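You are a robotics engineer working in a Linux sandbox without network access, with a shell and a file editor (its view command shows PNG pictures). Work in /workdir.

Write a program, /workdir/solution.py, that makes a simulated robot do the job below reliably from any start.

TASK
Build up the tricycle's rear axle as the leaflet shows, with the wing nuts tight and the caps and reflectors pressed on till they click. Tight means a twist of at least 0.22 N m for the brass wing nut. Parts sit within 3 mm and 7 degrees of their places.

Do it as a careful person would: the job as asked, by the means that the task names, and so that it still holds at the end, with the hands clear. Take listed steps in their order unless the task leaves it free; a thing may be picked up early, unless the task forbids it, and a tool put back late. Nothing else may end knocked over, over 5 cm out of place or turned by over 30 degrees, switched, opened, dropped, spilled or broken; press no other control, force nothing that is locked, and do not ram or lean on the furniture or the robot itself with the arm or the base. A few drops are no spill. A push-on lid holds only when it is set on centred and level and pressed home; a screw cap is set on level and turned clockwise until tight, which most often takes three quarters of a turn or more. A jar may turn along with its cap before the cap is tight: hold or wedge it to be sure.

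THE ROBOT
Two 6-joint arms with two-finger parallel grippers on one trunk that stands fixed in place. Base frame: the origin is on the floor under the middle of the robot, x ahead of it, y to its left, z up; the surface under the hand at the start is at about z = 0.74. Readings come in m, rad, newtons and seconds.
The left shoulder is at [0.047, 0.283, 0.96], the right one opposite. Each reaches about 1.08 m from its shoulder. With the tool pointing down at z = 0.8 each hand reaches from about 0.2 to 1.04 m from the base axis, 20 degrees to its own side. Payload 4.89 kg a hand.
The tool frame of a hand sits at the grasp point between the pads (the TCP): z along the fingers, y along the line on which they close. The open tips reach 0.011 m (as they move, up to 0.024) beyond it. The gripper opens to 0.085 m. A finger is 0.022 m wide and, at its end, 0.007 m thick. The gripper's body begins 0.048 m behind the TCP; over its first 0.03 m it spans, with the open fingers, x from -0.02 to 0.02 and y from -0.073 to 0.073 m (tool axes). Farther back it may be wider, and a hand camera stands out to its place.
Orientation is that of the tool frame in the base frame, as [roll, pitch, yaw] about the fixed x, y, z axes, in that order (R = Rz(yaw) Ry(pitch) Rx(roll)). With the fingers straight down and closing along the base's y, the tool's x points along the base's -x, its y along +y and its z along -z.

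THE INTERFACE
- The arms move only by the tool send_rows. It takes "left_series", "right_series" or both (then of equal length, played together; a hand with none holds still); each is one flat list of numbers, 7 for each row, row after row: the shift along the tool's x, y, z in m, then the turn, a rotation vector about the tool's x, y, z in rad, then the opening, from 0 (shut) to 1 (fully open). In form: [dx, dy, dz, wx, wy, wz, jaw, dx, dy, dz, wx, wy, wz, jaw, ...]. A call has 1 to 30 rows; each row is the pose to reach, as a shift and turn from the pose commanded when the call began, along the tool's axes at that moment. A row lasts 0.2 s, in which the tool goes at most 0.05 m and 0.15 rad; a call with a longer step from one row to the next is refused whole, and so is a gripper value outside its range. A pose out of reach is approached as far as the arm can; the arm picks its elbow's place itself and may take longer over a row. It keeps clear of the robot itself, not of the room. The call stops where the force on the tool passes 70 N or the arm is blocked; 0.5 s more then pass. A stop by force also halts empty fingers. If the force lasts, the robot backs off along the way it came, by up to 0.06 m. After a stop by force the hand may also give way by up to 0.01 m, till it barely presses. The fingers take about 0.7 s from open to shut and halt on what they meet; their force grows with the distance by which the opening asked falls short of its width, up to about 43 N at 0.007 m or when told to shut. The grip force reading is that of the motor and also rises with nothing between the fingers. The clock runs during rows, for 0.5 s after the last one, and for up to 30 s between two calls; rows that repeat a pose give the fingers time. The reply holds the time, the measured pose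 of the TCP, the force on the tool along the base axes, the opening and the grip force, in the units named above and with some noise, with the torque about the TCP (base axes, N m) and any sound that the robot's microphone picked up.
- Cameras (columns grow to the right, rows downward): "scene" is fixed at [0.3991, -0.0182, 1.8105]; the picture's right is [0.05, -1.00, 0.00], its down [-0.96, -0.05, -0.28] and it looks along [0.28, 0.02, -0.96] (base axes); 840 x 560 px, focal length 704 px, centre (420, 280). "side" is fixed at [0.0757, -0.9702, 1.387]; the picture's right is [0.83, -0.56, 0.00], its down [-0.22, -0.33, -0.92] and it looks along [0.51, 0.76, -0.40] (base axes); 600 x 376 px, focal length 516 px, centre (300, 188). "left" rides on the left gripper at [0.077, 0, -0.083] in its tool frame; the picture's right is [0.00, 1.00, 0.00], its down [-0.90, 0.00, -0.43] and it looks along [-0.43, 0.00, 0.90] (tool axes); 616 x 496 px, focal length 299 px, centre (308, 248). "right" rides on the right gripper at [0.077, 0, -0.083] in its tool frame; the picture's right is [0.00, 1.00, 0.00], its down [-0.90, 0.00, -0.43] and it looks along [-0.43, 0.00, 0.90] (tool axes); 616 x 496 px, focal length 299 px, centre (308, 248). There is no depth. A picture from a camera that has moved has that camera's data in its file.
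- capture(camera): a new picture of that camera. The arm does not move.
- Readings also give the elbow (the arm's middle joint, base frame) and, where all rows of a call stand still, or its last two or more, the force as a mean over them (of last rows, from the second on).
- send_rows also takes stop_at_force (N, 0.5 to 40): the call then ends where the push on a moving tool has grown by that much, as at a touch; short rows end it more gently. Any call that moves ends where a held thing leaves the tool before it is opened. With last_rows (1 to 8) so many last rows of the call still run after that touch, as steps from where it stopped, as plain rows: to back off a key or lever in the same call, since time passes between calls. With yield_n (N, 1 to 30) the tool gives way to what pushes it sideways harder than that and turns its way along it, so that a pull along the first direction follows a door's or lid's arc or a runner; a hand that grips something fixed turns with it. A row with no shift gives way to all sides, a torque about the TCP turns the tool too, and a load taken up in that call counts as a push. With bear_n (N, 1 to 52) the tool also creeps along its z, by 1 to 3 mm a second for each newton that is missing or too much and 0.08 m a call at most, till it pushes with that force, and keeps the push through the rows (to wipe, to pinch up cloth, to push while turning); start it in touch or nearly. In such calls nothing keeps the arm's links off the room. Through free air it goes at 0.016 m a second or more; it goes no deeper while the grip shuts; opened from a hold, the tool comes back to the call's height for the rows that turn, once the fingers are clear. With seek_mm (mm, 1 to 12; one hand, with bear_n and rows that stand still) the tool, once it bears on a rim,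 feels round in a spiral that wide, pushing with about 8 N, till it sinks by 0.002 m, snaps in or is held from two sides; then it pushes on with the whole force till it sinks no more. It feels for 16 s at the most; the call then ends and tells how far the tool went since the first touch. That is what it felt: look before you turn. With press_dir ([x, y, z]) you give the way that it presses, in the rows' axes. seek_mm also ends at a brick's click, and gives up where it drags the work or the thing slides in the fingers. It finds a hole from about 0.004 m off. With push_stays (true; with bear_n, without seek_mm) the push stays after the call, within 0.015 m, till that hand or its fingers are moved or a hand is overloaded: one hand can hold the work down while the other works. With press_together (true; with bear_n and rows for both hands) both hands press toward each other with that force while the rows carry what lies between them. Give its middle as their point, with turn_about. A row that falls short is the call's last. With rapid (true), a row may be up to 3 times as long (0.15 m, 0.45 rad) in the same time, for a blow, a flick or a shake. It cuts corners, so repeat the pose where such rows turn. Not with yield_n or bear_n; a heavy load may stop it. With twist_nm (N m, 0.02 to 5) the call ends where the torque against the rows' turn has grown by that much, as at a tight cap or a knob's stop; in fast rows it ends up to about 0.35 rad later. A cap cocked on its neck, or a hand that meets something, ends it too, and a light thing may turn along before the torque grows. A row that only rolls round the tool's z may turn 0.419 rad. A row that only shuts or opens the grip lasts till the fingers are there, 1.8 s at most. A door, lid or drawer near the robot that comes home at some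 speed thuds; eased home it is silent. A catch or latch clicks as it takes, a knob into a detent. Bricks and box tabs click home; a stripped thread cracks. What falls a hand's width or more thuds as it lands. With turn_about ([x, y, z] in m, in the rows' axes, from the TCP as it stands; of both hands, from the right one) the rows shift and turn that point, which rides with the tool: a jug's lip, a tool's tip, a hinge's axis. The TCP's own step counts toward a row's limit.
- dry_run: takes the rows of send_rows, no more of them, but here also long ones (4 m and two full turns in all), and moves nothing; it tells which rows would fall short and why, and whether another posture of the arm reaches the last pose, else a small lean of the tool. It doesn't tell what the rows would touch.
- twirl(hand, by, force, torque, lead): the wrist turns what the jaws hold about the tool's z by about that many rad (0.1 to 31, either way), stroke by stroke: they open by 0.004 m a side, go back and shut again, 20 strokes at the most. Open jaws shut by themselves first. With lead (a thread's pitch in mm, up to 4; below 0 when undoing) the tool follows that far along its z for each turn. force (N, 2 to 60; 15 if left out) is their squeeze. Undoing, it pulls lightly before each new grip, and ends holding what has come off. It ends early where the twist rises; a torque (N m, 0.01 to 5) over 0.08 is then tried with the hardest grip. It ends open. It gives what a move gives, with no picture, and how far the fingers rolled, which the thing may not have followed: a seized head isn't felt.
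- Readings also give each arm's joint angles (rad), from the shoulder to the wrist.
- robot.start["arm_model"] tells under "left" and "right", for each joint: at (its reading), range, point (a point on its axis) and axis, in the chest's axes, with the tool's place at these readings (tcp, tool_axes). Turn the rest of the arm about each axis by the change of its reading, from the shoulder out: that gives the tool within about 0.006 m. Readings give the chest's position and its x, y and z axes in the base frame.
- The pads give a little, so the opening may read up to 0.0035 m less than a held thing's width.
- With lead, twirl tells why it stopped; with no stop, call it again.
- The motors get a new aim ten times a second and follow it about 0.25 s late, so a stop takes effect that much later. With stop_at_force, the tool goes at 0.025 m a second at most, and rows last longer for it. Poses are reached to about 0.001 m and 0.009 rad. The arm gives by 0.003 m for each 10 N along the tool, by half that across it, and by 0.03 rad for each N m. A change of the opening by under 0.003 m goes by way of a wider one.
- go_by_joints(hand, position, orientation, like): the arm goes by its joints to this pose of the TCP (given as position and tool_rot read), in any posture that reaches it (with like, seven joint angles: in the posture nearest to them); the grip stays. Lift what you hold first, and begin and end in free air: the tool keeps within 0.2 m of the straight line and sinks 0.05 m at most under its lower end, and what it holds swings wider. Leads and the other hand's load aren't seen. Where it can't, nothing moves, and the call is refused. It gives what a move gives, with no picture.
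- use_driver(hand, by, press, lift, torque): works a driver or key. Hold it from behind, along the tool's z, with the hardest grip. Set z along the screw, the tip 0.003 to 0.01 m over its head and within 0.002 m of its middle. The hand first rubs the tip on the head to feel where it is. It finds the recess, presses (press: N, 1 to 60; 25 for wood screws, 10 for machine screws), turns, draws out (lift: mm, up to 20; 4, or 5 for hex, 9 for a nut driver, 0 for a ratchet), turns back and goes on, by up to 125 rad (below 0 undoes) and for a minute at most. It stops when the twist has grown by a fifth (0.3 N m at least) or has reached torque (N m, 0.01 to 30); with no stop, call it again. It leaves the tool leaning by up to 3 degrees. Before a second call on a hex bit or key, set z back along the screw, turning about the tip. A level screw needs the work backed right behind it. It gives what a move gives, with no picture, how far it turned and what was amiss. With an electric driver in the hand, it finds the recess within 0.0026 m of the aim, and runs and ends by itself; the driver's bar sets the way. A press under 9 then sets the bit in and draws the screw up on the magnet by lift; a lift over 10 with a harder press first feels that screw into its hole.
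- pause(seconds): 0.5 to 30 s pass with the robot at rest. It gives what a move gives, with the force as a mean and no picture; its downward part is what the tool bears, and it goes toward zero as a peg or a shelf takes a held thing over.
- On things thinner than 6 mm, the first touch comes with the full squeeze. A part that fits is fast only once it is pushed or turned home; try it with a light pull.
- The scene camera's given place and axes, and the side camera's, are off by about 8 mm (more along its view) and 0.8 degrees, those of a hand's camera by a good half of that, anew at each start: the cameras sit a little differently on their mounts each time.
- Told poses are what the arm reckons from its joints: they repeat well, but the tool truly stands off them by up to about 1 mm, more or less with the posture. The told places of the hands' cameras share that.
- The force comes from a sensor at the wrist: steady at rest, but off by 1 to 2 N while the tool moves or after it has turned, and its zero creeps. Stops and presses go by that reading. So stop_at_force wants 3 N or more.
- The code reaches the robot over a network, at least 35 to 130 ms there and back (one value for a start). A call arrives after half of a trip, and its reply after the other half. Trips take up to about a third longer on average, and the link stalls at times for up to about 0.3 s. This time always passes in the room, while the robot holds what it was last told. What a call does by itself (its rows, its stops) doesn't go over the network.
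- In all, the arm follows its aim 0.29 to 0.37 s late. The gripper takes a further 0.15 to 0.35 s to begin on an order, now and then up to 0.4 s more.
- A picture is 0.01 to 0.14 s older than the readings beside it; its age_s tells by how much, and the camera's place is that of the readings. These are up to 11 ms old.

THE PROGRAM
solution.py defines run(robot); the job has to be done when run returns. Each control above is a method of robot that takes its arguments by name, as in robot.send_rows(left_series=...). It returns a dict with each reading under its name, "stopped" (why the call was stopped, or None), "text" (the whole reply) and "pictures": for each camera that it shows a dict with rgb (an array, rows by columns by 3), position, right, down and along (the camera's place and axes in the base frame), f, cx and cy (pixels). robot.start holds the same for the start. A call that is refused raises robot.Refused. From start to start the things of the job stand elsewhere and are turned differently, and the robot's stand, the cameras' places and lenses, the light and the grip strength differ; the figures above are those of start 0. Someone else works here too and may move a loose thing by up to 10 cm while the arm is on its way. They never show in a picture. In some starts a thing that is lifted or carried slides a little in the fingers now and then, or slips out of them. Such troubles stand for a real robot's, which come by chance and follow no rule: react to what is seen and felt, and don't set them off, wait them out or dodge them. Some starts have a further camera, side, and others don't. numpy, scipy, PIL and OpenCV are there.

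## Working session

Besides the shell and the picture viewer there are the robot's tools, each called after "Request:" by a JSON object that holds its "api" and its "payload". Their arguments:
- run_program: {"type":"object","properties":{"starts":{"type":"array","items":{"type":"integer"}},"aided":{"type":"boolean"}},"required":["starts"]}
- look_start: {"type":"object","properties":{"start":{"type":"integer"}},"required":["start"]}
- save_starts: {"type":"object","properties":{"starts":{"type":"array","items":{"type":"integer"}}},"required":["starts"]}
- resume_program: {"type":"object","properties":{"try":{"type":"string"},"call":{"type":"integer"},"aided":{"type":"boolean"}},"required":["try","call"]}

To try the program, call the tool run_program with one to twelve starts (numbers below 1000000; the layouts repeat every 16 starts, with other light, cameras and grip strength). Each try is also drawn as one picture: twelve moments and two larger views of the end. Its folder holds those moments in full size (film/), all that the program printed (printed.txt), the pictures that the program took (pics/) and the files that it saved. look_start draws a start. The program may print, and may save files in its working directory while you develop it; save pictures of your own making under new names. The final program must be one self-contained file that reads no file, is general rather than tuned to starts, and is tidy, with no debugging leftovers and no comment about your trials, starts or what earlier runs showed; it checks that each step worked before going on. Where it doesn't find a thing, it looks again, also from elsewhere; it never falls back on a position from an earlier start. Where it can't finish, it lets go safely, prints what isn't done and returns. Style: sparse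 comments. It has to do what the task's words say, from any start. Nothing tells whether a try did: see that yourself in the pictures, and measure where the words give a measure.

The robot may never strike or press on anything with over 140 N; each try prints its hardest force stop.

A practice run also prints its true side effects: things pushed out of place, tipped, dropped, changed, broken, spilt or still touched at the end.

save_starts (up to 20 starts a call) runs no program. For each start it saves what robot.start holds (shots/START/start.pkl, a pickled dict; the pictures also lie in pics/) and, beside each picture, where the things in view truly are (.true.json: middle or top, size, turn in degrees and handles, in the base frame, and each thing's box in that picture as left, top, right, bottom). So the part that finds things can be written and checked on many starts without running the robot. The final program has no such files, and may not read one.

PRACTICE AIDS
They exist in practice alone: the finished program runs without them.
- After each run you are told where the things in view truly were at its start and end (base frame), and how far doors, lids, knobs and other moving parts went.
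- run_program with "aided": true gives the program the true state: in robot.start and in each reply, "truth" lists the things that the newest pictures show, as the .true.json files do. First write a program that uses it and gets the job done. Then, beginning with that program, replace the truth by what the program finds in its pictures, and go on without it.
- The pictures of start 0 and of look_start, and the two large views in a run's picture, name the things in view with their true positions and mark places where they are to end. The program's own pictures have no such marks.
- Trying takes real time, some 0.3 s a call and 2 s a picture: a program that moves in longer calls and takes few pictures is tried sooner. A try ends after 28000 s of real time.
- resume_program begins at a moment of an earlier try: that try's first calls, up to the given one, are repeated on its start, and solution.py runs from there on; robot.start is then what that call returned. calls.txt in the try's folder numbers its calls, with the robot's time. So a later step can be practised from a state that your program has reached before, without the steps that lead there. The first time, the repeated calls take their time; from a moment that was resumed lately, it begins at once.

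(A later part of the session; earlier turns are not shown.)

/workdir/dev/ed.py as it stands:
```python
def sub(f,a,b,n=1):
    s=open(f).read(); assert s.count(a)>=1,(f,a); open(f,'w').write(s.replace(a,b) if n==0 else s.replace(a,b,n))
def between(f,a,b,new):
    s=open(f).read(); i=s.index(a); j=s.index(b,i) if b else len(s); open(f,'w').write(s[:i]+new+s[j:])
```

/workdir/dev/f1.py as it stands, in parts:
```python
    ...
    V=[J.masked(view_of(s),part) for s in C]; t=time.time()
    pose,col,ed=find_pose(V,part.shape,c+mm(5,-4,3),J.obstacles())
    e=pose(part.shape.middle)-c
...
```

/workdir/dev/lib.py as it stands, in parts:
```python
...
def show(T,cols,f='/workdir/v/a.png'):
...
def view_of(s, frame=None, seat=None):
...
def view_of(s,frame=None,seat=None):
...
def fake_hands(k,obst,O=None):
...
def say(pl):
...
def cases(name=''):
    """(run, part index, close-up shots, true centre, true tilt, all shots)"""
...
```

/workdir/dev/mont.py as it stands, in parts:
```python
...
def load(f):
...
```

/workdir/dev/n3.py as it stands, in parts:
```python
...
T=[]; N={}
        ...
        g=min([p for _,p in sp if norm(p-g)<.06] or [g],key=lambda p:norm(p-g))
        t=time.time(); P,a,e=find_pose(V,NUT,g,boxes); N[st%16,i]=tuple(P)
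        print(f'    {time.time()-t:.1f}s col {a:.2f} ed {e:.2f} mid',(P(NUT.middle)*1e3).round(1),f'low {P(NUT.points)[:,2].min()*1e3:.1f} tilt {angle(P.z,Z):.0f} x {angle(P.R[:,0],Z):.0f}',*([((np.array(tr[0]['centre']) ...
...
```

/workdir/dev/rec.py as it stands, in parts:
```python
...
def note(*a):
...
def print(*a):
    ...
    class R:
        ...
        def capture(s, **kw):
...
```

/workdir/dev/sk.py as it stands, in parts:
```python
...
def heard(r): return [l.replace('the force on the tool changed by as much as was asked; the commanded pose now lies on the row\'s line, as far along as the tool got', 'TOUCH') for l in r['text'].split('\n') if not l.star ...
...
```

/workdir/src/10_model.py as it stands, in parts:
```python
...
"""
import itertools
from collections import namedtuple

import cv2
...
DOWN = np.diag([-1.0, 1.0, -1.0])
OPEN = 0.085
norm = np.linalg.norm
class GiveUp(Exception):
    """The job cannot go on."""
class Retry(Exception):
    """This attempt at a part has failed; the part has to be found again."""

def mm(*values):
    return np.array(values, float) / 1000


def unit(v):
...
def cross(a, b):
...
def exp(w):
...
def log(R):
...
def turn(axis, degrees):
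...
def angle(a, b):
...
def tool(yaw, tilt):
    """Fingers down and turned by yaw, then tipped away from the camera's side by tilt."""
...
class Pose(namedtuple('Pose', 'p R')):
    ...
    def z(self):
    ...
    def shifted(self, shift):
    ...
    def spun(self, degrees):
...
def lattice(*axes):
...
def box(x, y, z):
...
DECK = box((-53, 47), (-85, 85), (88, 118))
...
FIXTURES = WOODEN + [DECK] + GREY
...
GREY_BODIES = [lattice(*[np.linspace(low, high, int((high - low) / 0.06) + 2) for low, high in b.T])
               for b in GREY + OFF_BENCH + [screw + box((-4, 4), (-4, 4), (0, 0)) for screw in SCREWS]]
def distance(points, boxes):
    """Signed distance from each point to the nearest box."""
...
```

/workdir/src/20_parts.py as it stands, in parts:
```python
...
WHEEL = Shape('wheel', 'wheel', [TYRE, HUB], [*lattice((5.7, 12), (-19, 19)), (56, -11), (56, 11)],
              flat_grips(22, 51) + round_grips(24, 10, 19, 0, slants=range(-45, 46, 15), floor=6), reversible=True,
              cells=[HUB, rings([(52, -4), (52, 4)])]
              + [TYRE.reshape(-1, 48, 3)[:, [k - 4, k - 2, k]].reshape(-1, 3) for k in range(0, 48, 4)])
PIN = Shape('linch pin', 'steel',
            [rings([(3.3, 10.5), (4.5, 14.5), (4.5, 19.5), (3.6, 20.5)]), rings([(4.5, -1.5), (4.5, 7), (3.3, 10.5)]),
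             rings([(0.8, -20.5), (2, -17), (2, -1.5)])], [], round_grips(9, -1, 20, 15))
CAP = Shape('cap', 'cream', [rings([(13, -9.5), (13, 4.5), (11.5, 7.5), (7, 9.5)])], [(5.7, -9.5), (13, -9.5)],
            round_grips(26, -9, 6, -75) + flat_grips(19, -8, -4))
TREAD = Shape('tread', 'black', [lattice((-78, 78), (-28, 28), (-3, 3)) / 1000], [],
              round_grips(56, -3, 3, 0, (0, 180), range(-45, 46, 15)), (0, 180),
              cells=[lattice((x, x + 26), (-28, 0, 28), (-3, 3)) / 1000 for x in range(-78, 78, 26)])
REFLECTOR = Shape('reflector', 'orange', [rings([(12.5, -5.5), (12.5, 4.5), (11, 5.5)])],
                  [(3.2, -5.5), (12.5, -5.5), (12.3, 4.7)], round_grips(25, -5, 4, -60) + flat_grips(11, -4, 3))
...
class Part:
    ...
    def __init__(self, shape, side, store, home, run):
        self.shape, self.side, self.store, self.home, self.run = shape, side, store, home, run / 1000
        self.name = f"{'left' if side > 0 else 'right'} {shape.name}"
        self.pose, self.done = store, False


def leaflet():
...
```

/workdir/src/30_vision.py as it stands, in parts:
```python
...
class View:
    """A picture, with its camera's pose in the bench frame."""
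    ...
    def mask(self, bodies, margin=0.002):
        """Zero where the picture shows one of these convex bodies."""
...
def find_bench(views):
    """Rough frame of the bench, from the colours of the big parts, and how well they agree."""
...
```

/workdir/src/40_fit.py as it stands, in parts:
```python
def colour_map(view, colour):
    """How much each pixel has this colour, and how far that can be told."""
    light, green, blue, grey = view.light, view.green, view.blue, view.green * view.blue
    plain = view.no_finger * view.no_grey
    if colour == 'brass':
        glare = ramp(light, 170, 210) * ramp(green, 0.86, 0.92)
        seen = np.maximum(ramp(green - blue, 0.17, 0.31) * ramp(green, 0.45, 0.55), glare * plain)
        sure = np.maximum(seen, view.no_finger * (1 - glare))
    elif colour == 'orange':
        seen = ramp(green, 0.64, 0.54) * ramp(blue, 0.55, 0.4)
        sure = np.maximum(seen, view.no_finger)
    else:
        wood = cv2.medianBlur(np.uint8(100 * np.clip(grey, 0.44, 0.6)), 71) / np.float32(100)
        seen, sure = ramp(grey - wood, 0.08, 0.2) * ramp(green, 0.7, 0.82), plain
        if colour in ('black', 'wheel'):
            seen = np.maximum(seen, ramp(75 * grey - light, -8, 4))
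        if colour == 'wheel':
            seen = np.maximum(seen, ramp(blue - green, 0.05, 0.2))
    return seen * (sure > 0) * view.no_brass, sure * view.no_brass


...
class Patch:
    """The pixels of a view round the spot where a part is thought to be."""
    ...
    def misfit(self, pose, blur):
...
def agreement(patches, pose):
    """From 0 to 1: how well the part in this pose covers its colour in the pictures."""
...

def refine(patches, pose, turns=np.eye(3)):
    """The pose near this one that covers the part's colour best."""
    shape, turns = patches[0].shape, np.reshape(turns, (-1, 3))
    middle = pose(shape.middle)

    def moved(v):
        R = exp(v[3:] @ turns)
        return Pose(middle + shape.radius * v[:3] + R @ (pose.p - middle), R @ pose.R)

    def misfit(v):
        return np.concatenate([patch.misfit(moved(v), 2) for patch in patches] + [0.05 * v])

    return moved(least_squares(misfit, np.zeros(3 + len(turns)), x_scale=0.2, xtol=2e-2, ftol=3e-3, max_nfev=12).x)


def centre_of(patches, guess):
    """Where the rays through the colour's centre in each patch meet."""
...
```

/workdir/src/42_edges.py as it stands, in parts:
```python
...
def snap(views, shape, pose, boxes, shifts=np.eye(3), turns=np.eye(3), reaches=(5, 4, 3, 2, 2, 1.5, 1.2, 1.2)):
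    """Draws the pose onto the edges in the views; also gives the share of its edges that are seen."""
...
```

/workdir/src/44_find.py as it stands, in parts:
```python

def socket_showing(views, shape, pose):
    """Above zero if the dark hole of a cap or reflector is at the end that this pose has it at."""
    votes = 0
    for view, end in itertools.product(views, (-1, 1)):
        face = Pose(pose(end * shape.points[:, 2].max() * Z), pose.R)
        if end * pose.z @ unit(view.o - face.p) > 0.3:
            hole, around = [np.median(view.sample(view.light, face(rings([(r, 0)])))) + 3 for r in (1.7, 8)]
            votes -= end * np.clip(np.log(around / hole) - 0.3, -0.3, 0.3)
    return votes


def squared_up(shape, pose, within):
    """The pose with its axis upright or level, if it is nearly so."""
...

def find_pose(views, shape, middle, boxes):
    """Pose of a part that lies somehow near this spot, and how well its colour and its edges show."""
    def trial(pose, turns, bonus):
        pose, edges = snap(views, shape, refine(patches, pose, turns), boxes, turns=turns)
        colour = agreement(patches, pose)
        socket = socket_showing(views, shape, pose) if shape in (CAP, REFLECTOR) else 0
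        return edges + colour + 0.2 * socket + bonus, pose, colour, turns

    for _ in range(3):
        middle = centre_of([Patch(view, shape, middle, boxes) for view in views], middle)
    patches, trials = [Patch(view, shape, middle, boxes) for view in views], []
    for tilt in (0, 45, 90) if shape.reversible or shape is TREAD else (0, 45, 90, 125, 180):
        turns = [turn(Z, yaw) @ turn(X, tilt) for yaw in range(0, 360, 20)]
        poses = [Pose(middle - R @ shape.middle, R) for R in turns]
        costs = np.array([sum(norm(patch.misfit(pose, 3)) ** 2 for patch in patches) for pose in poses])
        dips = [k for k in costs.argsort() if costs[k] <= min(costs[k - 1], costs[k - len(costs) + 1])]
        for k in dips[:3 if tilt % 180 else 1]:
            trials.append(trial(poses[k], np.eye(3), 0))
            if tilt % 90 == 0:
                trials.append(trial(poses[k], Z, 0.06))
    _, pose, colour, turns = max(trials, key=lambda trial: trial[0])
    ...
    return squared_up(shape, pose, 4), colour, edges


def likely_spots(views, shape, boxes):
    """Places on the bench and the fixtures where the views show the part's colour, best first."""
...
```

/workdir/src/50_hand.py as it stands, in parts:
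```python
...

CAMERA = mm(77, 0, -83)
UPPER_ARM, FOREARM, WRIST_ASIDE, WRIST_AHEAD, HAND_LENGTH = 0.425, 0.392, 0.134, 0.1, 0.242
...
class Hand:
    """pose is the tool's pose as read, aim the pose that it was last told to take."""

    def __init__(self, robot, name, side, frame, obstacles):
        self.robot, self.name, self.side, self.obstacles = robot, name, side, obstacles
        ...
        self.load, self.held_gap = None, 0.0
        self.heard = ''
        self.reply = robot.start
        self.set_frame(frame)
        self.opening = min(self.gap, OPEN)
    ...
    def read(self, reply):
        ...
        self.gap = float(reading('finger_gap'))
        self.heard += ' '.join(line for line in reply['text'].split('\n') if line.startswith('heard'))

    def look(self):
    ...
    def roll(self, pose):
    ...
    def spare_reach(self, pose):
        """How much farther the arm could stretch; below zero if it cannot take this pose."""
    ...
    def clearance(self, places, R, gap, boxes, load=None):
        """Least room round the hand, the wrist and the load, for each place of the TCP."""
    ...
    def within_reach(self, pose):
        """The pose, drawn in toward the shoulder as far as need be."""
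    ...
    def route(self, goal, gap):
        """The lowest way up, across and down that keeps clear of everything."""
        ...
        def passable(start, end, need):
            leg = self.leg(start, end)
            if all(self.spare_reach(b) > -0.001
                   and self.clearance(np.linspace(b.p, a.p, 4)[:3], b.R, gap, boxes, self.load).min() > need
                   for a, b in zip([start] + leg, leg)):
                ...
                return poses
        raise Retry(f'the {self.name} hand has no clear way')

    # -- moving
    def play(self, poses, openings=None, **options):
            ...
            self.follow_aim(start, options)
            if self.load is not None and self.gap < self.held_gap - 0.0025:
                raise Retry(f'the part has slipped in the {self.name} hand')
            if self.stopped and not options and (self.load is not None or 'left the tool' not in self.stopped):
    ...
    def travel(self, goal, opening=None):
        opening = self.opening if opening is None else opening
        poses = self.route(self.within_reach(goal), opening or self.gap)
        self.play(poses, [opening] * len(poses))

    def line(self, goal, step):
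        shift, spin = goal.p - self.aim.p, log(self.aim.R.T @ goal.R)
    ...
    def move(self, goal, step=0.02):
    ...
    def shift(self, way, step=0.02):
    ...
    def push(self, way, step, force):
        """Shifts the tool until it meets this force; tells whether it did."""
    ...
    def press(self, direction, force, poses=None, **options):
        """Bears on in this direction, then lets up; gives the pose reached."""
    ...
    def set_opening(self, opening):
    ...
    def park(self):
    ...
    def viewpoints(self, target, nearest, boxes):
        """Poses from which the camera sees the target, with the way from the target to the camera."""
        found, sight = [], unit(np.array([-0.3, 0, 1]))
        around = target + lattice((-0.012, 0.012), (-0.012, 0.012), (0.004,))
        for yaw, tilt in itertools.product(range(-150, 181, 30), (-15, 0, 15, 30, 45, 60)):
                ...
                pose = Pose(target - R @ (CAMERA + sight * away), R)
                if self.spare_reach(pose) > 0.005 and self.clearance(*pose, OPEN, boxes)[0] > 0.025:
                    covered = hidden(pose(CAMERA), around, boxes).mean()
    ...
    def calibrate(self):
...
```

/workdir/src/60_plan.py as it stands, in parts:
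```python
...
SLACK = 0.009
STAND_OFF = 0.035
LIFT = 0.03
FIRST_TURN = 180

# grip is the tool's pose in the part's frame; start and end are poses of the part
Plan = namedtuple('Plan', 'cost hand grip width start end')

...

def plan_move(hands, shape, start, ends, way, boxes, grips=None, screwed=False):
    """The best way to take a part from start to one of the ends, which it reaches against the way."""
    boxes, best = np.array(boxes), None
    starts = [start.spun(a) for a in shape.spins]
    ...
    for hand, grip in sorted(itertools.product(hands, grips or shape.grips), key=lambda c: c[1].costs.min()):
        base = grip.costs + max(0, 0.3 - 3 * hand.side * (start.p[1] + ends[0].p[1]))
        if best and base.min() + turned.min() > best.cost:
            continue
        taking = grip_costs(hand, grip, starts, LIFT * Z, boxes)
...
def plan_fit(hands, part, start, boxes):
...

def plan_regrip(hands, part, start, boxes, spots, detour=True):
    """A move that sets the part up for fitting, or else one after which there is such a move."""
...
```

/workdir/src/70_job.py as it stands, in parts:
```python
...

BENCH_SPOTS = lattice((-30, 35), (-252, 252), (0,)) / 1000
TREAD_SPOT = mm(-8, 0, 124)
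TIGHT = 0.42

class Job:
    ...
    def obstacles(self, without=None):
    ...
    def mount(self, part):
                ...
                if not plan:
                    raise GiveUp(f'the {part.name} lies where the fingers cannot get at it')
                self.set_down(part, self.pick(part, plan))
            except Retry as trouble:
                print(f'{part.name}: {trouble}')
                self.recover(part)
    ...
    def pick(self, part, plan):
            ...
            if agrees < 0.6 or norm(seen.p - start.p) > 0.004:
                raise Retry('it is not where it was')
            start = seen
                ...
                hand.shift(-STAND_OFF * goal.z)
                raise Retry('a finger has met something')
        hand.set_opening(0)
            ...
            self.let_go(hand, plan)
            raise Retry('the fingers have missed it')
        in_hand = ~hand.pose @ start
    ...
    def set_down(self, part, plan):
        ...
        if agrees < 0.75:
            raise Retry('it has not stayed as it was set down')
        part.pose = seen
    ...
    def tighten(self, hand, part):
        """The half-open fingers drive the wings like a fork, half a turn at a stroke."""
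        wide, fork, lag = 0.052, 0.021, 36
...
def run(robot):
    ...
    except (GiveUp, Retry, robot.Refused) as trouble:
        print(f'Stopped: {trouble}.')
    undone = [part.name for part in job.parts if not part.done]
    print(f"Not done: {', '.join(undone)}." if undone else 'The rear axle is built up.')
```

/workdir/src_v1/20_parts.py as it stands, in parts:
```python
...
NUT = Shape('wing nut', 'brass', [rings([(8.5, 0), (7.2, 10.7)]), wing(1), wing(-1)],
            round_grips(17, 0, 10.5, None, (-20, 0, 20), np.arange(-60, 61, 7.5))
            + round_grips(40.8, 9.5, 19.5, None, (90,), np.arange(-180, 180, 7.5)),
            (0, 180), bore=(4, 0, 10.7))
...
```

```bash
cd /workdir && cat > /tmp/e.py <<'EOF'
exec(open('dev/ed.py').read())
f='src/60_plan.py'
between(f,'def plan_regrip','','''def free_spots(shape, spots, boxes):
    return [spot for spot in spots
            if distance(spot, [b for b in boxes if b[1, 2] > spot[2] + 0.002])[0] > shape.radius + 0.012]


def resting(shape, spot, R):
    return Pose(spot - R @ shape.middle * [1, 1, 0] - Z * (shape.points @ R[2]).min(), R)


def ranked_moves(hands, shape, start, choices, boxes):
    plans = [(plan_move(hands, shape, start, ends, LIFT * Z, boxes), cost) for cost, ends in choices]
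    return sorted((plan._replace(cost=plan.cost + cost + 3 * norm(plan.end.p - start.p))
                   for plan, cost in plans if plan), key=lambda plan: plan.cost)


def plan_regrip(hands, part, start, boxes):
    """A move that sets the part up for fitting: a nut on its foot, any other part in its cradle."""
    shape = part.shape
    if shape is NUT:
        choices = [(tip / 14, [resting(NUT, spot, turn(Z, a) @ turn(X, tip)) for a in range(0, 360, 30)])
                   for spot in free_spots(NUT, [*BENCH_SPOTS, TREAD_SPOT], boxes)
                   for tip in (0, 14, 28) if tip <= angle(start.z, Z)]
    else:
        choices = [(0, [Pose(part.store.p, turn(Z, a) @ part.store.R).spun(b) for a in (0, 180) for b in shape.spins])]
    return next((plan for plan in ranked_moves(hands, shape, start, choices, boxes)
                 if plan_fit(hands, part, squared_up(shape, plan.end, 30), boxes)), None)


def plan_next(hands, part, start, boxes):
    return plan_fit(hands, part, start, boxes) or plan_regrip(hands, part, start, boxes)


def plan_detour(hands, part, start, boxes, later_boxes):
    """A move to the open bench, lying as it does, from where the part can be taken further."""
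    best, choices = None, [(0, [resting(part.shape, spot, turn(Z, a) @ start.R)])
                           for spot in free_spots(part.shape, BENCH_SPOTS, boxes) for a in range(0, 360, 45)]
    for k, plan in enumerate(ranked_moves(hands, part.shape, start, choices, boxes)):
        if best and best.cost < plan.cost + 3 + 0.7 * k:
            break
        then = plan_next(hands, part, plan.end, later_boxes)
        if then and (not best or plan.cost + then.cost < best.cost):
            best = plan._replace(cost=plan.cost + then.cost)
    return best
''')
sub(f,'FIRST_TURN = 180\n','''FIRST_TURN = 180
BENCH_SPOTS = lattice((-30, 35), (-252, 252), (0,)) / 1000
TREAD_SPOT = mm(-8, 0, 124)
''')
sub('src/70_job.py','''BENCH_SPOTS = lattice((-30, 35), (-252, 252), (0,)) / 1000
TREAD_SPOT = mm(-8, 0, 124)
''','')
EOF
python /tmp/e.py; cat > dev/p4.py <<'EOF'
exec(open('/workdir/dev/lib.py').read())
N=pickle.load(open('v/nuts.pkl','rb'))
for (k,i),P in N.items():
    P=Pose(*P)
    if angle(P.z,Z)<60: continue
    J=Job(None); H=fake_hands(k,J.obstacles); n=J.parts[13]; P=P.shifted(-Z*distance(P(NUT.points),FIXTURES).min())
    now=J.obstacles()
    for p in J.parts[:13]: p.pose=p.home
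    later=J.obstacles()
    for step in range(3):
        t=time.time(); pl=plan_next(H,n,P,later) or plan_detour(H,n,P,now,later)
        print(k,(P.p*1e3).round(),P.z.round(1),f'{time.time()-t:.0f}s',say(pl),pl and (pl.end.p*1e3).round(), pl and round(angle(pl.end.z,Z)),flush=True)
        if not pl or angle(pl.end.z,Z)<40: break
        P=pl.end
EOF
timeout 570 python dev/p4.py
```

```text
4 [-204. -301.   13.] [-0.8 -0.2 -0.5] 24s 7.9 right w41 slant -38 off [-0.83 -0.   29.15] z [ 0.96  0.24 -0.12] [-0.2   0.35 -0.92] turn 123 spare 378 82 [ -29. -254.    2.] 14
6 [ -98. -223.   13.] [ 0.1  0.9 -0.5] 121s 11.7 right w41 slant -120 off [-12.56  -0.    12.4 ] z [-0.01 -0.02 -1.  ] [ 0.02 -0.01 -1.  ] turn 90 spare 234 194 [ -20. -253.   13.] 121
6 [ -20. -253.   13.] [-0.9  0.1 -0.5] 13s 8.9 right w41 slant -105 off [-11.01  -0.    15.9 ] z [ 0.28 -0.03 -0.96] [ 0.84 -0.49 -0.22] turn 163 spare 252 95 [-13.   3. 128.] 28
8 [ -75. -417.    8.] [ 0.5 -0.9 -0. ] 14s 6.9 right w41 slant -82 off [-17.38  -0.    21.54] z [-0.12  0.09 -0.99] [ 0.55  0.61 -0.56] turn 117 spare 222 326 [ -35. -255.    4.] 28
9 [-150. -220.    8.] [-0.1 -1.   0.1] 30s 6.1 right w41 slant -53 off [-3.5  -0.   26.48] z [ 0.03  0.5  -0.86] [ 0.41 -0.   -0.91] turn 105 spare 315 250 [ -35. -252.    4.] 28
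10 [-204. -378.   13.] [-0.8  0.2 -0.5] 22s 7.9 right w41 slant -38 off [-0.83 -0.   29.15] z [ 0.97 -0.23 -0.13] [-0.35  0.2  -0.92] turn 107 spare 436 98 [ -28. -253.    2.] 14
12 [-112. -432.   13.] [ 0.1 -0.9 -0.5] 13s 9.1 right w41 slant -105 off [-11.01  -0.    15.9 ] z [-0.03  0.27 -0.96] [ 0.84 -0.49 -0.22] turn 105 spare 290 95 [-13.   3. 128.] 28
```

```bash
cd /workdir && python dev/s1.py; grep -h -A8 "plan .* reflector" runs/015_*/log.txt | grep -E "pushed|pressed" | cut -c1-120; grep -h -B3 " rim " runs/015_*/log.txt | grep -E "rim|sight" | awk '/rim/{print p, $3,$4,$5,$6} {p=$3" "$4}' | sort | tr '\n' ';'
```

```text
('hand', 'cap') 14 mean [-1.6 -0.   1.6] sd [0.3 0.  0.4] max [2.1 0.  2. ] share [0.63 0.71] false [0.27 0.33]
('hand', 'linch pin') 16 mean [ 0.1 -0.  -0.5] sd [0.5 0.  0.8] max [0.9 0.  2.5] share [0.42 0.73] false [0.23 0.32]
('hand', 'reflector') 8 mean [ 0.9  0.  -1.1] sd [0.3 0.  0.8] max [1.3 0.  2. ] share [0.66 0.75] false [0.13 0.18]
('hand', 'spacer') 22 mean [-2.4  0.   3.7] sd [0.6 0.  0.9] max [3.6 0.  6.4] share [0.7 0.8] false [0.2  0.29]
('hand', 'tread') 7 mean [-0.1  0.   0.6] sd [0.2 0.  0.5] max [0.4 0.  1.2] share [0.71 0.76] false [0.13 0.14]
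('hand', 'washer') 38 mean [-2.2 -0.   3.2] sd [1.2 0.  1.6] max [5.2 0.  6.8] share [0.61 0.79] false [0.14 0.2 ]
('hand', 'wheel') 21 mean [-0.2 -0.   1. ] sd [0.7 0.  0.7] max [2.6 0.  2.3] share [0.46 0.66] false [0.13 0.27]
('hand', 'wing nut') 8 mean [ 1.8 -0.  -2. ] sd [1.  0.  1.4] max [3.3 0.  5. ] share [0.48 0.72] false [0.11 0.14]
('home', 'cap') 14 mean [0.  0.1 0. ] sd [0.2 0.4 0. ] max [0.4 0.7 0. ] share [0.79 0.84] false [0.17 0.32]
('home', 'linch pin') 16 mean [-0.9 -0.1  0. ] sd [1.  0.5 0. ] max [1.7 1.1 0. ] share [0.54 0.59] false [0.32 0.37]
('home', 'reflector') 6 mean [ 0.3 -0.   0. ] sd [0.6 0.1 0. ] max [1.  0.1 0. ] share [0.68 0.75] false [0.14 0.19]
('home', 'spacer') 22 mean [ 0.1 -0.1  0. ] sd [0.2 0.6 0. ] max [0.5 1.1 0. ] share [0.53 0.74] false [0.11 0.15]
('home', 'tread') 7 mean [-0.2 -0.3  0. ] sd [0.4 0.7 0. ] max [0.6 1.1 0. ] share [0.77 0.82] false [0.1  0.61]
('home', 'washer') 38 mean [-0. -0.  0.] sd [0.2 0.6 0. ] max [0.5 1.2 0. ] share [0.65 0.82] false [0.15 0.34]
('home', 'wheel') 19 mean [ 0. -0.  0.] sd [0.3 0.6 0. ] max [0.8 1.1 0. ] share [0.68 0.81] false [0.08 0.12]
('home', 'wing nut') 8 mean [-0.1 -0.   0. ] sd [0.6 1.3 0. ] max [1.  3.2 0. ] share [0.44 0.55] false [0.15 0.27]
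('store', 'cap') 15 mean [0.1 0.1 0. ] sd [0.2 0.6 0. ] max [0.4 1.8 0. ] share [0.27 0.71] false [0.05 0.09]
('store', 'linch pin') 16 mean [-0.   0.1  0. ] sd [0.4 0.3 0. ] max [0.8 0.6 0. ] share [0.51 0.62] false [0.08 0.23]
('store', 'reflector') 8 mean [-0.5  0.1  0. ] sd [0.3 0.2 0. ] max [0.9 0.4 0. ] share [0.76 0.87] false [0.1  0.11]
('store', 'spacer') 23 mean [0.1 0.  0. ] sd [0.2 0.2 0. ] max [0.6 0.5 0. ] share [0.57 0.73] false [0.15 0.2 ]
('store', 'tread') 7 mean [ 0.1 -0.1  0. ] sd [0.1 0.3 0. ] max [0.2 0.5 0. ] share [0.71 0.84] false [0.14 0.19]
('store', 'washer') 38 mean [ 0.1 -0.1  0. ] sd [0.2 0.5 0. ] max [0.5 1.  0. ] share [0.48 0.76] false [0.07 0.14]
('store', 'wheel') 22 mean [-0.  0.  0.] sd [0.3 0.3 0. ] max [0.6 0.7 0. ] share [0.71 0.8 ] false [0.08 0.12]
('store', 'wing nut') 80 mean [0.2 0.2 0. ] sd [0.6 0.5 0. ] max [2.2 2.8 0. ] share [0.04 0.8 ] false [0.09 0.94]
 762.1 pushed [-0.6 -0.2 -0.1] [-3.   0.4 -0.7] 
 765.8 pressed [ 0.5  0.1 -0.3] [ 2.7  2.8 -2.8] heard: snap
 788.6 pushed [-1.   0.   0.4] [-1.8 -1.1  0.1] 
 792.4 pressed [0.7 0.  0.2] [-3.1 -1.1 -0.5] heard: snap
 851.1 pushed [-0.9 -0.3 -0.3] [-2.2 -0.9 -0.5] 
 854.9 pressed [ 2.5 -0.4  0.3] [-0.1 -0.1 -1.3] heard: snapheard: pop
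 877.6 pushed [-0.5 -0.4 -0.2] [-2.9 -1.9 -0.2] heard: snap
 881.5 pressed [ 3.2 -0.5 -0.1] [ 0.2 -2.  -2.2] heard: snapheard: pop
 801.9 pushed [-0.7 -0.2 -0.5] [-1.2  0.1  0.6] 
 805.9 pressed [ 1.9 -0.2 -0.1] [ 0.9  1.  -2. ] heard: snapheard: pop
 828.7 pushed [-0.8 -0.2  0.3] [-0.5 -0.  -0.1] 
 832.7 pressed [ 3.8  0.1 -0.4] [-2.2  1.   0.5] heard: snapheard: pop
 820.5 pushed [-0.7  0.  -0.1] [-0.5 -0.5  0. ] 
 824.4 pressed [ 1.6 -0.6 -0.4] [ 2.3 -2.3  0. ] heard: snap
 847.8 pushed [-1.  -0.2 -0. ] [-1.4 -0.3  0. ] 
 851.7 pressed [ 1.7 -0.5 -0.1] [-1.  -2.2  0.6] heard: snap
left spacer [ 0.5 87.8 -0.4];left tread [ 0.9 0.5 12.9];left washer [ 0.1 63.4 -0.5];left washer [ 0.1 63.6 -0.1];left wheel [ 0. 60.1 0.2];left wheel [-0.3 61.9 0.4] ;right cap [ 0.1 -9. -0.2];right cap [ 0.2 -9.4 -0.5];right cap [ 0.2 -9.7 -0.2];right cap [ 0.6 -9.3 0.3];right spacer [ -0.4 -88. -0.3];right spacer [ -5. -89.4 0.3];right spacer [ 0.2 -89.8 -0.3];right washer [ -0.1 -22.6 0.1];right washer [ 0.1 -64.1 -0.3];right washer [ 0.3 -22.9 -0.;right washer [ 0.4 -63.8 -0.4];right washer [ 0.5 -22.6 0.1];
```

```bash
cd /workdir && cat > src/70_search.py <<'EOF'


# ---------------------------------------------------------------- keeping track of the parts

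AREAS = np.array([(-110, -200, 10), (-90, -400, 10), (20, -170, 10), (-160, 0, 10), (140, -300, 10), (60, -520, 10),
                  (-90, 0, 10), (-110, 200, 10), (20, 170, 10), (120, 300, 10), (-80, 370, 10), (70, 0, 80)]) / 1000


class Station:
    """The hands and the parts; a part whose pose is None has to be looked for."""

    def __init__(self, robot):
        self.robot, self.parts, self.hands, self.held = robot, leaflet(), [], None

    def obstacles(self, without=None):
        return FIXTURES + [b for part in self.parts if part.pose and part not in (without, self.held)
                           for b in part.shape.boxes(part.pose)]

    def hazards(self):
        """The obstacles, and a layer over the bench as high as any part that is not found yet."""
        return self.obstacles() + [box((-240, 290), (-700, 440), (-999, 2000 * part.shape.radius + 10))
                                   for part in self.parts if not part.pose]

    def use(self, hand):
        for other in self.hands:
            if other is not hand:
                other.park()
        return hand

    def get_bearings(self):
        """Finds the bench and sets up both hands; gives the views taken on the way."""
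        def take_hands(frame):
            self.hands = [Hand(self.robot, reply, name, side, frame, self.hazards) for name, side in SIDES]

        reply, cameras = self.robot.start, ('scene', 'left', 'right')
        frame, score = find_bench([View(reply['pictures'][name]) for name in cameras])
        note('bench', frame * 1e3, score)
        if score < 0.5:
            take_hands(frame)
            for hand in self.hands:
                hand.move(hand.aim.shifted(mm(-60, 80 * hand.side, 60)).spun(40 * hand.side))
            reply = self.hands[-1].reply
            frame, score = find_bench([View(self.robot.capture(camera=name)['pictures'][name]) for name in cameras])
            if score < 0.4:
                raise GiveUp('the axle stand is not in sight')
        take_hands(frame)
        return [view for hand in self.hands for view in self.use(hand).calibrate()]

    def sight(self, hand, part, pose, shifts=(X, Y)):
        """Where a new picture shows the part near this pose, if it does."""
        seen, edges = snap([hand.look()], part.shape, pose, self.obstacles(part), shifts, Z if part.shape is NUT else ())
        note('sight', part.name, (seen.p - pose.p) * 1e3, round(edges, 2))
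        return seen if edges > 0.4 else None

    def masked(self, view, part):
        """The view with the known things marked, so that they are not taken for this part."""
        brass, grey = [], GREY_BODIES + [lattice(*DECK.T)] * (part.shape is WHEEL)
        for other in self.parts:
            if other.pose and other is not part:
                (brass if other.shape.colour in ('brass', 'orange') else grey).extend(map(other.pose, other.shape.pieces))
        view.no_brass, view.no_grey = view.mask(brass), view.mask(grey)
        return view

    def views_of(self, part, spot, nearest):
        """Takes one view of the spot after another, each from a new side."""
        choices = [(hand, hand.viewpoints(spot, nearest, self.obstacles())) for hand in self.hands]
        hand, options = max(choices, key=lambda choice: len(choice[1]) + 100 * choice[0].side * spot[1])
        ways = []
        while options:
            pose, way, _ = options.pop(np.argmin([
                cost + 12 * norm(log(hand.pose.R.T @ pose.R)) + 150 * sum(np.exp(-angle(way, old) / 20) for old in ways)
                for pose, way, cost in options]))
            if self.use(hand).route(pose, OPEN):
                hand.travel(pose, OPEN)
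                ways.append(way)
                yield self.masked(hand.look(), part)

    def inspect(self, part, spot, guesses):
        """Sets the part's pose if it lies at this spot; gives the views taken."""
        shape, boxes, views, fits = part.shape, self.obstacles(), [], []
        guesses = [guess for guess in guesses if norm(guess.p - spot) < shape.radius + 0.03]
        for view in itertools.islice(self.views_of(part, spot, 0.15 + 1.3 * shape.radius), 5):
            views.append(view)
            if len(views) >= 3:
                fits.append(find_pose(views, shape, spot, boxes, guesses))
                note('inspect', part.name, spot * 1e3, fits[-1].pose.p * 1e3, angle(fits[-1].pose.z, Z), *fits[-1][1:])
                if fits[-1].edges > 0.58 or fits[-1].edges + fits[-1].colour < 0.9:
                    break
        for pose, colour, edges in sorted(fits, key=lambda fit: fit.edges):
            air = distance(pose(shape.points), boxes).min()
            if edges > 0.45 and edges + 0.5 * colour > 0.82 and -0.015 < air < 0.005:
                part.pose = pose.shifted(-Z * air) if abs(air) < 0.0015 else pose
        return views

    def find(self, part, guesses=(), views=None):
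        """Looks for the part in these poses, then all over the bench, then once more from other sides."""
        def try_spots(least):
            for score, spot in likely_spots(views, part.shape, self.obstacles())[:4]:
                note('spot', round(score, 2), spot * 1e3)
                if not part.pose and score > least and all(norm(spot - old) > 0.015 for old in tried):
                    tried.append(spot)
                    views.extend(self.inspect(part, spot, [part.store] if part.store else []))
            return part.pose

        part.pose, tried, plain = None, [], 0.2 if part.shape is PIN else 0.33
        views = [self.masked(view, part) for view in views or []]
        for guess in guesses:
            if not part.pose:
                views += self.inspect(part, guess(part.shape.middle), [guess])
        areas = sorted(AREAS, key=lambda area: min([norm(area - guess.p) for guess in guesses], default=0))
        sweeps = [self.views_of(part, area, 0.3) for area in areas]
        for least in (plain, 0.12):
            for sweep in sweeps:
                if part.pose or try_spots(least):
                    return
                views.extend(itertools.islice(sweep, 1))
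        raise GiveUp(f'the {part.name} is nowhere to be seen')
EOF
rm src/70_job.py; cat > src/80_job.py <<'EOF'


# ---------------------------------------------------------------- the job

ATTEMPTS = 8
TIGHT = 0.35


class Job(Station):
    def run(self):
        views = self.get_bearings()
        nuts = [part for part in self.parts if part.shape is NUT]
        for nut in nuts:
            self.find(nut, views=views)
        for nut in sorted(nuts, key=lambda nut: nut.pose.p[0]):
            self.persist(self.clear_away, nut)
        for part in self.parts:
            self.persist(self.mount, part)
            if part.shape is NUT:
                self.tighten(part)
            part.done = True

    def persist(self, step, part):
        """Repeats the step till it tells that it is done."""
        for _ in range(ATTEMPTS):
            start, self.plan = part.pose, None
            try:
                if step(part):
                    return
            except Retry as trouble:
                print(f'{part.name}: {trouble}')
                if self.plan and not isinstance(trouble, Moved):
                    part.failures.append(self.plan)
                self.put_back()
                guesses = [part.pose] if distance(part.pose(part.shape.points), self.obstacles(part)).min() < 0.005 else []
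                self.find(part, guesses + [start] * (norm(start.p - part.pose.p) > 0.01 or not guesses))
        raise GiveUp(f'the {part.name} has not gone on in {ATTEMPTS} attempts')

    def clear_away(self, nut):
        """Moves a wing nut that would be hard to get at once the wheels are on."""
        now = self.obstacles(nut)
        later = FIXTURES + [b + [[-0.008], [0.008]] if part.shape is WHEEL else b
                            for part in self.parts if part is not nut
                            for b in part.shape.boxes(part.pose if part.shape in (NUT, REFLECTOR) else part.home)]
        plan = plan_next(self.hands, nut, nut.pose, later)
        if not plan or plan.cost > (4.5 if angle(nut.pose.z, Z) < 1 else 10):
            plan = plan_detour(self.hands, nut, nut.pose, now, later)
            if plan:
                self.pick(nut, plan)
                self.set_down(plan.end)
        return True

    def mount(self, part):
        boxes = self.obstacles(part)
        plan = plan_fit(self.hands, part, part.pose, boxes)
        if plan:
            self.pick(part, plan)
            self.fit()
            return True
        plan = plan_regrip(self.hands, part, part.pose, boxes) or plan_detour(self.hands, part, part.pose, boxes, boxes)
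        if not plan:
            raise GiveUp(f'the {part.name} lies where the fingers cannot get at it')
        self.pick(part, plan)
        self.set_down(plan.end)

    # -- taking up and putting down

    def pick(self, part, plan):
        note('plan', part.name, plan)
        self.plan, hand, start = plan, self.use(plan.hand), plan.start
        goal = start @ plan.grip
        hand.travel(goal.shifted(-STAND_OFF * goal.z), plan.width + SLACK)
        seen = self.sight(hand, part, start)
        part.doubted = not part.doubted and (not seen or norm(seen.p - start.p) > 0.004)
        if part.doubted:
            raise Moved('it is not where it was')
        if seen and (0.0015 if part.pose is part.store else 0) < norm(seen.p - start.p) < 0.004:
            start, goal = seen, seen @ plan.grip
            hand.move(hand.within_reach(goal.shifted(-0.8 * STAND_OFF * goal.z)))
        flat = np.ptp(start(part.shape.points)[:, 2]) < 0.005
        if hand.push(goal.p - hand.aim.p - flat * 0.001 * Z, 0.003, 5):
            hand.shift(-0.001 * goal.z)
            if norm(hand.aim.p - goal.p) > 0.0035:
                hand.shift(-STAND_OFF * goal.z)
                raise Retry('a finger has met something')
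        hand.set_opening(0)
        note('gripped', (hand.pose.p - goal.p) * 1e3, hand.gap, hand.force)
        if not max(0.0007, plan.width - 0.004) < hand.gap < plan.width + 0.002:
            self.let_go()
            raise Retry('the fingers have missed it')
        grip = ~Pose((~hand.pose)(start.p) - Y * (~hand.pose)(goal.p)[1], plan.grip.R.T)
        self.plan, self.held = plan._replace(grip=grip, start=start), part
        hand.load, hand.held_gap = (~grip)(np.vstack(part.shape.cells)), hand.gap
        if not part.sits(start) and hand.push(hand.within_reach(hand.aim.shifted(LIFT * Z)).p - hand.aim.p, 0.005, 15):
            raise Retry('it does not come up')

    def carried(self):
        return self.plan.hand.pose @ ~self.plan.grip

    def let_go(self):
        hand = self.plan.hand
        self.held = hand.load = None
        hand.set_opening(max(self.plan.width, hand.gap) + SLACK)
        hand.move(hand.within_reach(hand.aim.shifted(-STAND_OFF * hand.aim.z)), 0.01)

    def lower(self, pose):
        part, hand = self.held, self.plan.hand
        hand.travel((pose @ self.plan.grip).shifted(LIFT * Z))
        if not hand.push(-(LIFT - 0.006) * Z, 0.004, 6):
            hand.push(-0.009 * Z, 0.001, 4)
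        note('lowered', (self.carried().p - pose.p) * 1e3, bool(hand.stopped))
        part.pose = pose.shifted((self.carried().p - pose.p) * [1, 1, 0])
        self.let_go()

    def set_down(self, pose):
        part, shape = self.held, self.held.shape
        self.lower(pose)
        if shape is NUT and angle(pose.z, Z) < 30:
            foot = min(NUT.points, key=lambda point: point @ pose.R[2])
            R = squared_up(NUT, pose, 30).R
            part.pose = Pose(part.pose(foot) - R @ foot, R)
        seen = self.sight(self.plan.hand, part, part.pose)
        if not seen:
            raise Moved('it has not stayed as it was set down')
        part.pose = seen

    def put_back(self):
        """Empties the hand: a part that would fall goes back where it was taken from."""
        if self.held:
            part, hand = self.held, self.plan.hand
            hand.held_gap = 0.0032
            try:
                hand.set_opening(0)
                if not part.sits(self.carried()) and norm(self.carried().p - self.plan.start.p) > 0.005:
                    if norm(self.carried().p - part.home.p) < part.run + 0.01:
                        hand.push(part.home.z * (part.run + 0.015 - self.short()), 0.004, 15)
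                    if not hand.stopped:
                        self.lower(self.plan.start)
            except Retry as trouble:
                print(f'{part.name}: {trouble}')
        if self.held:
            self.held.pose = self.carried()
            self.let_go()

    # -- fitting

    def short(self):
        """How far the held part still has to go."""
        return (self.carried().p - self.held.home.p) @ self.held.home.z

    def fit(self):
        part, hand = self.held, self.plan.hand
        hand.heard = []
        if not part.sits(self.plan.start):
            self.offer(part, hand)
        if part.shape is NUT:
            self.start_thread(hand)
        elif part.shape in (CAP, REFLECTOR):
            self.click(part, hand)
        else:
            self.slide(part, hand)
        part.pose = self.plan.end if part.shape is not NUT else Pose(part.home.p + self.short() * Z, self.carried().R)
        self.let_go()
        seen = self.sight(hand, part, part.pose)
        if not seen:
            self.find(part, [part.pose])
            seen = part.pose
        offset = (~part.home)(seen.p)
        if not part.sits(seen) or part.shape is not NUT and offset[2] > 0.0025 or hand.heard[-1:] == ['pop']:
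            raise Retry('it has not stayed in its place')
        if part.shape is NUT:
            part.pose = seen

    def offer(self, part, hand):
        """Brings the part's hole onto the axle, stud or peg, or the pin's point into its hole."""
        out = part.home.z
        hand.travel((self.plan.end @ self.plan.grip).shifted(out * (part.run + 0.014)))
        across = hand.pose.R.T[::2] if part.shape.radius > 0.05 else unit(cross(out, hand.pose.R[:, 1]))
        seen = self.sight(hand, part, self.carried(), across)
        if seen and norm(seen.p - self.carried().p) > 0.0025 and not part.failures:
            self.plan = self.plan._replace(grip=~Pose(seen.p, self.carried().R) @ hand.pose)
        hand.move((self.plan.end @ self.plan.grip).shifted(out * (part.run + 0.005)))
        met = hand.push(-out * 0.01, 0.001, 4)
        if met and part.shape is not NUT and self.short() > max(0.0025, part.run - 0.005):
            note('rim', (self.carried().p - part.home.p) * 1e3)
            hand.press(-out, 8, seek_mm=4)
            note('sought', (self.carried().p - part.home.p) * 1e3)

    def slide(self, part, hand):
        for force in (5, 7, 9):
            if self.short() > 0.0012:
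                hand.push(-part.home.z * (self.short() + 0.003), 0.004, force)
                note('slid', self.short() * 1e3, hand.force, bool(hand.stopped))
        if self.short() > 0.0025:
            raise Retry('it does not slide home')

    def click(self, part, hand):
        out = part.home.z
        self.slide(part, hand)
        for force in (7, 11, 16, 22):
            if hand.heard[-1:] != ['snap']:
                hand.press(-out, force)
                note('pressed', force, self.short() * 1e3, hand.force, hand.heard)
        if hand.heard[-1:] != ['snap'] and not hand.push(out * 0.004, 0.0005, 3):
            raise Retry('it does not click')

    def start_thread(self, hand):
        grip = self.plan.grip
        nut, turns = hand.aim @ ~grip, np.linspace(0, FIRST_TURN, 25)
        for force in (5, 7, 9):
            note('on stud', self.carried().p * 1e3)
            hand.press(-Z, force, [nut.spun(-a) @ grip for a in turns[1:]])
            caught = hand.push(0.004 * Z, 0.0005, 3)
            note('pull', caught, self.carried().p * 1e3)
            if caught:
                return
            nut = Pose(np.r_[nut.p[:2], self.carried().p[2]], nut.R)
            hand.play([nut.spun(-a) @ grip for a in turns[::-1]])
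        raise Retry('it does not catch the thread')

    def tighten(self, nut):
        """The half-open fingers drive the wings like a fork, half a turn at a stroke."""
        def at(yaw):
            return Pose(nut.home.p + 0.031 * Z, tool(yaw, 0))

        def sweep(start, end, step):
            return [at(yaw) for yaw in np.linspace(start, end, int(abs(end - start) / step) + 2)]

        def yaw_of(R):
            return np.degrees(np.arctan2(R[1, 0], R[0, 0]))

        def first(wings):
            return min((wings, wings + 180), key=lambda yaw: abs(hand.roll(at(yaw - 110))))

        hand, wide, fork, lag = self.use(self.plan.hand), 0.052, 0.021, 36
        start = first(yaw_of(nut.pose.R))
        hand.travel(at(start).shifted(0.03 * Z), wide)
        hand.move(at(start), 0.01)
        for stroke in range(24):
            hand.set_opening(fork)
            hand.play(sweep(start, start - 180 - lag, 20 if stroke < 8 else 8)[1:], twist_nm=0.15)
            stopped, twists = hand.stopped, [hand.torque[2]]
            while stopped and twists[-1] - twists[0] < TIGHT and len(twists) < 8:
                hand.play([hand.aim.spun(4)])
                twists.append(hand.torque[2])
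            now = yaw_of(hand.aim.R @ DOWN)
            if stopped:
                hand.set_opening(wide)
                note('stroke', stroke, np.array(twists) * 100, hand.torque[2] * 100, hand.heard)
                if twists[-1] - hand.torque[2] > TIGHT:
                    break
                if (start - now) % 360 > lag:
                    start = first(now + lag)
            back = np.degrees(hand.roll(hand.aim) - hand.roll(at(start)))
            poses = sweep(start - back, start, 23)
            hand.play(poses, [wide] * len(poses))
        else:
            raise GiveUp(f'the {nut.name} does not get tight')
        nut.pose = Pose(nut.home.p, turn(Z, now + lag))
        hand.move(hand.within_reach(hand.aim.shifted(STAND_OFF * Z)), 0.01)
        self.sight(hand, nut, nut.pose)


def run(robot):
    job = Job(robot)
    for step in (job.run, job.put_back, *[lambda k=k: job.hands[k:] and job.hands[k].park() for k in (0, 1)]):
        try:
            step()
        except (GiveUp, Retry, robot.Refused) as trouble:
            print(f'Stopped: {trouble}.')
    undone = [part.name for part in job.parts if not part.done]
    print(f"Not done: {', '.join(undone)}." if undone else 'The rear axle is built up.')
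EOF
cat > /tmp/e.py <<'EOF'
exec(open('dev/ed.py').read())
sub('src/10_model.py','''def mm(*values):''','''class Moved(Retry):
    """The part has moved, through no fault of the grip that was chosen."""


def mm(*values):''')
f='src/20_parts.py'
sub(f,'''        self.pose, self.done = store, False
''','''        self.pose, self.done, self.doubted, self.failures = store, False, False, []

    def sits(self, pose):
        """Whether it is far enough on in this pose to stay there by itself."""
        offset, length = (~self.home)(pose.p), np.ptp(self.shape.points[:, 2])
        reach = self.run + 0.001 if self.shape is NUT else max(0.004, self.run - 0.75 * length - 0.003)
        return norm(offset[:2]) < 0.006 and -0.008 < offset[2] < reach
''')
f='src/44_find.py'
between(f,'def find_pose','def likely_spots','''def find_pose(views, shape, middle, boxes, guesses):
    """Pose of a part that lies somehow near this spot, and how well its colour and its edges show."""
    def patches_at(spot):
        return [Patch(view, shape, spot, boxes) for view in views]

    def trial(patches, pose, turns, bonus):
        pose, edges = snap(views, shape, pose, boxes, turns=turns)
        colour = agreement(patches, pose)
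        socket = socket_showing(views, shape, pose) if shape in (CAP, REFLECTOR) else 0
        return edges + colour + 0.2 * socket + bonus, pose, colour, turns

    trials = [trial(patches_at(guess(shape.middle)), guess, Z, 0.1) for guess in guesses]
    for _ in range(3):
        middle = centre_of(patches_at(middle), middle)
    patches = patches_at(middle)
    for tilt in (0, 45, 90) if shape.reversible or shape is TREAD else (0, 45, 90, 125, 180):
        turns = [turn(Z, yaw) @ turn(X, tilt) for yaw in range(0, 360, 20)]
        poses = [Pose(middle - R @ shape.middle, R) for R in turns]
        costs = np.array([sum(norm(patch.misfit(pose, 3)) ** 2 for patch in patches) for pose in poses])
        dips = [k for k in costs.argsort() if costs[k] <= min(costs[k - 1], costs[k - len(costs) + 1])]
        for k in dips[:3 if tilt % 180 else 1]:
            trials.append(trial(patches, refine(patches, poses[k], np.eye(3)), np.eye(3), 0))
            if tilt % 90 == 0:
                trials.append(trial(patches, refine(patches, poses[k], Z), Z, 0.06))
    _, pose, colour, turns = max(trials, key=lambda trial: trial[0])
    pose, edges = snap(views, shape, pose, boxes, turns=turns)
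    return Fit(squared_up(shape, pose, 4), colour, edges)


''')
sub(f,'\n\ndef socket_showing',"\n\nFit = namedtuple('Fit', 'pose colour edges')\n\n\ndef socket_showing")
sub('src/40_fit.py','turns=np.eye(3)):\n    """The pose near','turns):\n    """The pose near')
sub('src/40_fit.py','np.clip(grey, 0.44, 0.6)',"np.clip(grey, 0.44, 1 if colour == 'steel' else 0.6)")
f='src/50_hand.py'
sub(f,'CAMERA = mm',"SIDES = ('left', 1), ('right', -1)\nCAMERA = mm")
sub(f,'def __init__(self, robot, name,','def __init__(self, robot, reply, name,')
sub(f,"""        self.heard = ''
        self.reply = robot.start
""","""        self.reply, self.heard = reply, []
""")
sub(f,"""' '.join(line for line in reply['text'].split('\\n') if line.startswith('heard'))""","""re.findall('snap|pop', ' '.join(re.findall('^heard.*', reply['text'], re.M)))""")
sub('src/10_model.py','import itertools\n','import itertools\nimport re\n')
sub(f,'''            if all(self.spare_reach(b) > -0.001
''','''            if all(self.spare_reach(b) > -0.001 and norm(log(a.R.T @ b.R)) < 0.147
''')
sub(f,'''        raise Retry(f'the {self.name} hand has no clear way')
''','')
sub(f,'''opening or self.gap)
''','''opening or self.gap)
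        if not poses:
            raise Retry(f'the {self.name} hand has no clear way')
''')
sub(f,'''self.gap < self.held_gap - 0.0025:
                raise Retry(''','''self.gap < max(self.held_gap - 0.0025, 0.0005):
                raise Moved(''')
sub(f,'''        found, sight = [], unit(np.array([-0.3, 0, 1]))
''','''        found, sight, hazards = [], unit(np.array([-0.3, 0, 1])), self.obstacles()
''')
sub(f,'self.clearance(*pose, OPEN, boxes)[0] > 0.025','self.clearance(*pose, OPEN, hazards)[0] > 0.025')
sub('src/80_job.py','hand.held_gap = 0.0032','hand.held_gap = 0')
f='src/60_plan.py'
sub(f,'def plan_move(hands, shape,','def plan_move(hands, part,')
sub(f,'    boxes, best = np.array(boxes), None','    shape, boxes, best = part.shape, np.array(boxes), None')
sub(f,'''ends[0].p[1]))
''','''ends[0].p[1]))
        base = base + sum(old.hand is hand and np.allclose(old.grip.R, grip.R) for old in part.failures)
''')
sub(f,'plan_move(hands, shape,','plan_move(hands, part,',0)
sub(f,'ranked_moves(hands, shape,','ranked_moves(hands, part,',0)
sub(f,'ranked_moves(hands, part.shape,','ranked_moves(hands, part,',0)
sub('dev/f1.py','J.obstacles())','J.obstacles(),[part.store]*int(part.store is not None and norm(part.store.p-c)<.04))')
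sub('dev/n3.py','find_pose(V,NUT,g,boxes)','find_pose(V,NUT,g,boxes,[])')
EOF
python /tmp/e.py; python dev/f1.py pin; cat > dev/l1.py <<'EOF'
exec(open('/workdir/dev/lib.py').read())
F=pickle.load(open('v/found.pkl','rb'))
for name in sys.argv[1:]:
  for k,i,C,c,tilt,S in cases(name):
    J=Job(None); part=J.parts[i]; W=[s for s in S if s['who'][0]=='run' and s['part'] is None] or S[-10:]
    for j,q in enumerate(W[-1]['poses']): J.parts[j].pose=None if j==i else Pose(*F[k,j]) if (k,j) in F else Pose(*q) if q else None
    V=[J.masked(view_of(s),part) for s in W]; sp=likely_spots(V,part.shape,J.obstacles())
    print(k,name,len(W),(c*1e3).round(),tilt,*[f"{a:.2f}{'*' if norm((p-c)[:2])<part.shape.radius+.01 else (p*1e3).round().astype(int)}" for a,p in sp[:4]])
EOF
sed -n 1,80p dev/e10.py | grep -n -i -A6 survey | head -30
```

```text
64 pin 2s col 0.66 ed 0.32 err [24.9 16.7 16.2] tilt 90 90 
65 pin 3s col 0.60 ed 0.76 err [-0.5 -0.1  0. ] tilt 0 0 
66 pin 2s col 0.73 ed 0.68 err [ 1.   0.1 -0.9] tilt 90 90 
67 pin 3s col 0.63 ed 0.78 err [ 0.5 -0.1  0.1] tilt 0 0 
69 pin 3s col 0.63 ed 0.71 err [ 0.7  0.2 -0. ] tilt 0 0 
71 pin 2s col 0.82 ed 0.76 err [ 1.1  0.4 -1.9] tilt 90 90 
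74 pin 2s col 0.62 ed 0.79 err [ 0.4 -0.   0.1] tilt 0 0 
75 pin 3s col 0.57 ed 0.71 err [ 0.4  0.7 -0.3] tilt 0 0 
78 pin 4s col 0.61 ed 0.72 err [0.2 0.3 0.2] tilt 90 90 
```

```bash
cd /workdir && tail -25 dev/e10.py | cut -c1-160; python - <<'EOF'
import pickle
S=pickle.load(open('/workdir/runs/016_start64/shots.pkl','rb'))
print([(s['who'][0][:3],s['part']) for s in S])
EOF
```

```text
                q = job.parts[i]
                if KEY[q.shape.name] in t['name'] and q.pose is None and not any(o.pose and o.shape is q.shape and norm(o.pose.p - c) < .004 for o in job.parts)
                    found[i] = c, t
    extra.clear()
    for i, (c, t) in found.items():
        r = job.parts[i].shape.radius
        extra.append(np.array([c - r, np.r_[c[:2] + r, t['foot_top_z'][1] - .74]]))
    for i in chosen:
        part = job.parts[i]
        if i not in found:
            note('LOST', part.name); continue
        c, t = found[i]
        note('LIES', part.name, c * 1e3, t['tilt'])
        boxes, ways = job.obstacles(), []
        choices = [(hand, hand.viewpoints(c, 0.15 + 1.3 * part.shape.radius, boxes)) for hand in job.hands]
        hand, options = max(choices, key=lambda choice: len(choice[1]) + 100 * choice[0].side * c[1])
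        options = [(p, w, cost + 100 * hidden(p(CAMERA), c[None], ob()).mean()) for p, w, cost in options]
        job.use(hand)
        for _ in range(min(4, len(options))):
            pose, way, _ = min(options, key=lambda o: o[2] + 12 * norm(log(hand.pose.R.T @ o[0].R)) + 150 * sum(np.exp(-angle(o[1], w) / 20) for w in ways))
            ways.append(way)
            try:
                hand.travel(pose, OPEN); hand.look()
            except Retry as e:
                note('fail', e)
[('cal', None), ('cal', None), ('cal', None), ('cal', None), ('cal', None), ('cal', None), ('cal', None), ('cal', None), ('cal', None), ('cal', None), ('loo', 1), ('loo', 3), ('loo', 8), ('loo', 11), ('loo', 15), ('loo', 12), ('loo', 4), ('run', None), ('run', None), ('run', None), ('run', None), ('run', None), ('run', None), ('run', None), ('run', None), ('run', None), ('run', None), ('run', 1), ('run', 1), ('run', 1), ('run', 1), ('run', 3), ('run', 3), ('run', 3), ('run', 3), ('run', 8), ('run', 8), ('run', 8), ('run', 8), ('run', 11), ('run', 11), ('run', 11), ('run', 11), ('run', 15), ('run', 15), ('run', 15), ('run', 15), ('run', 12)]
```

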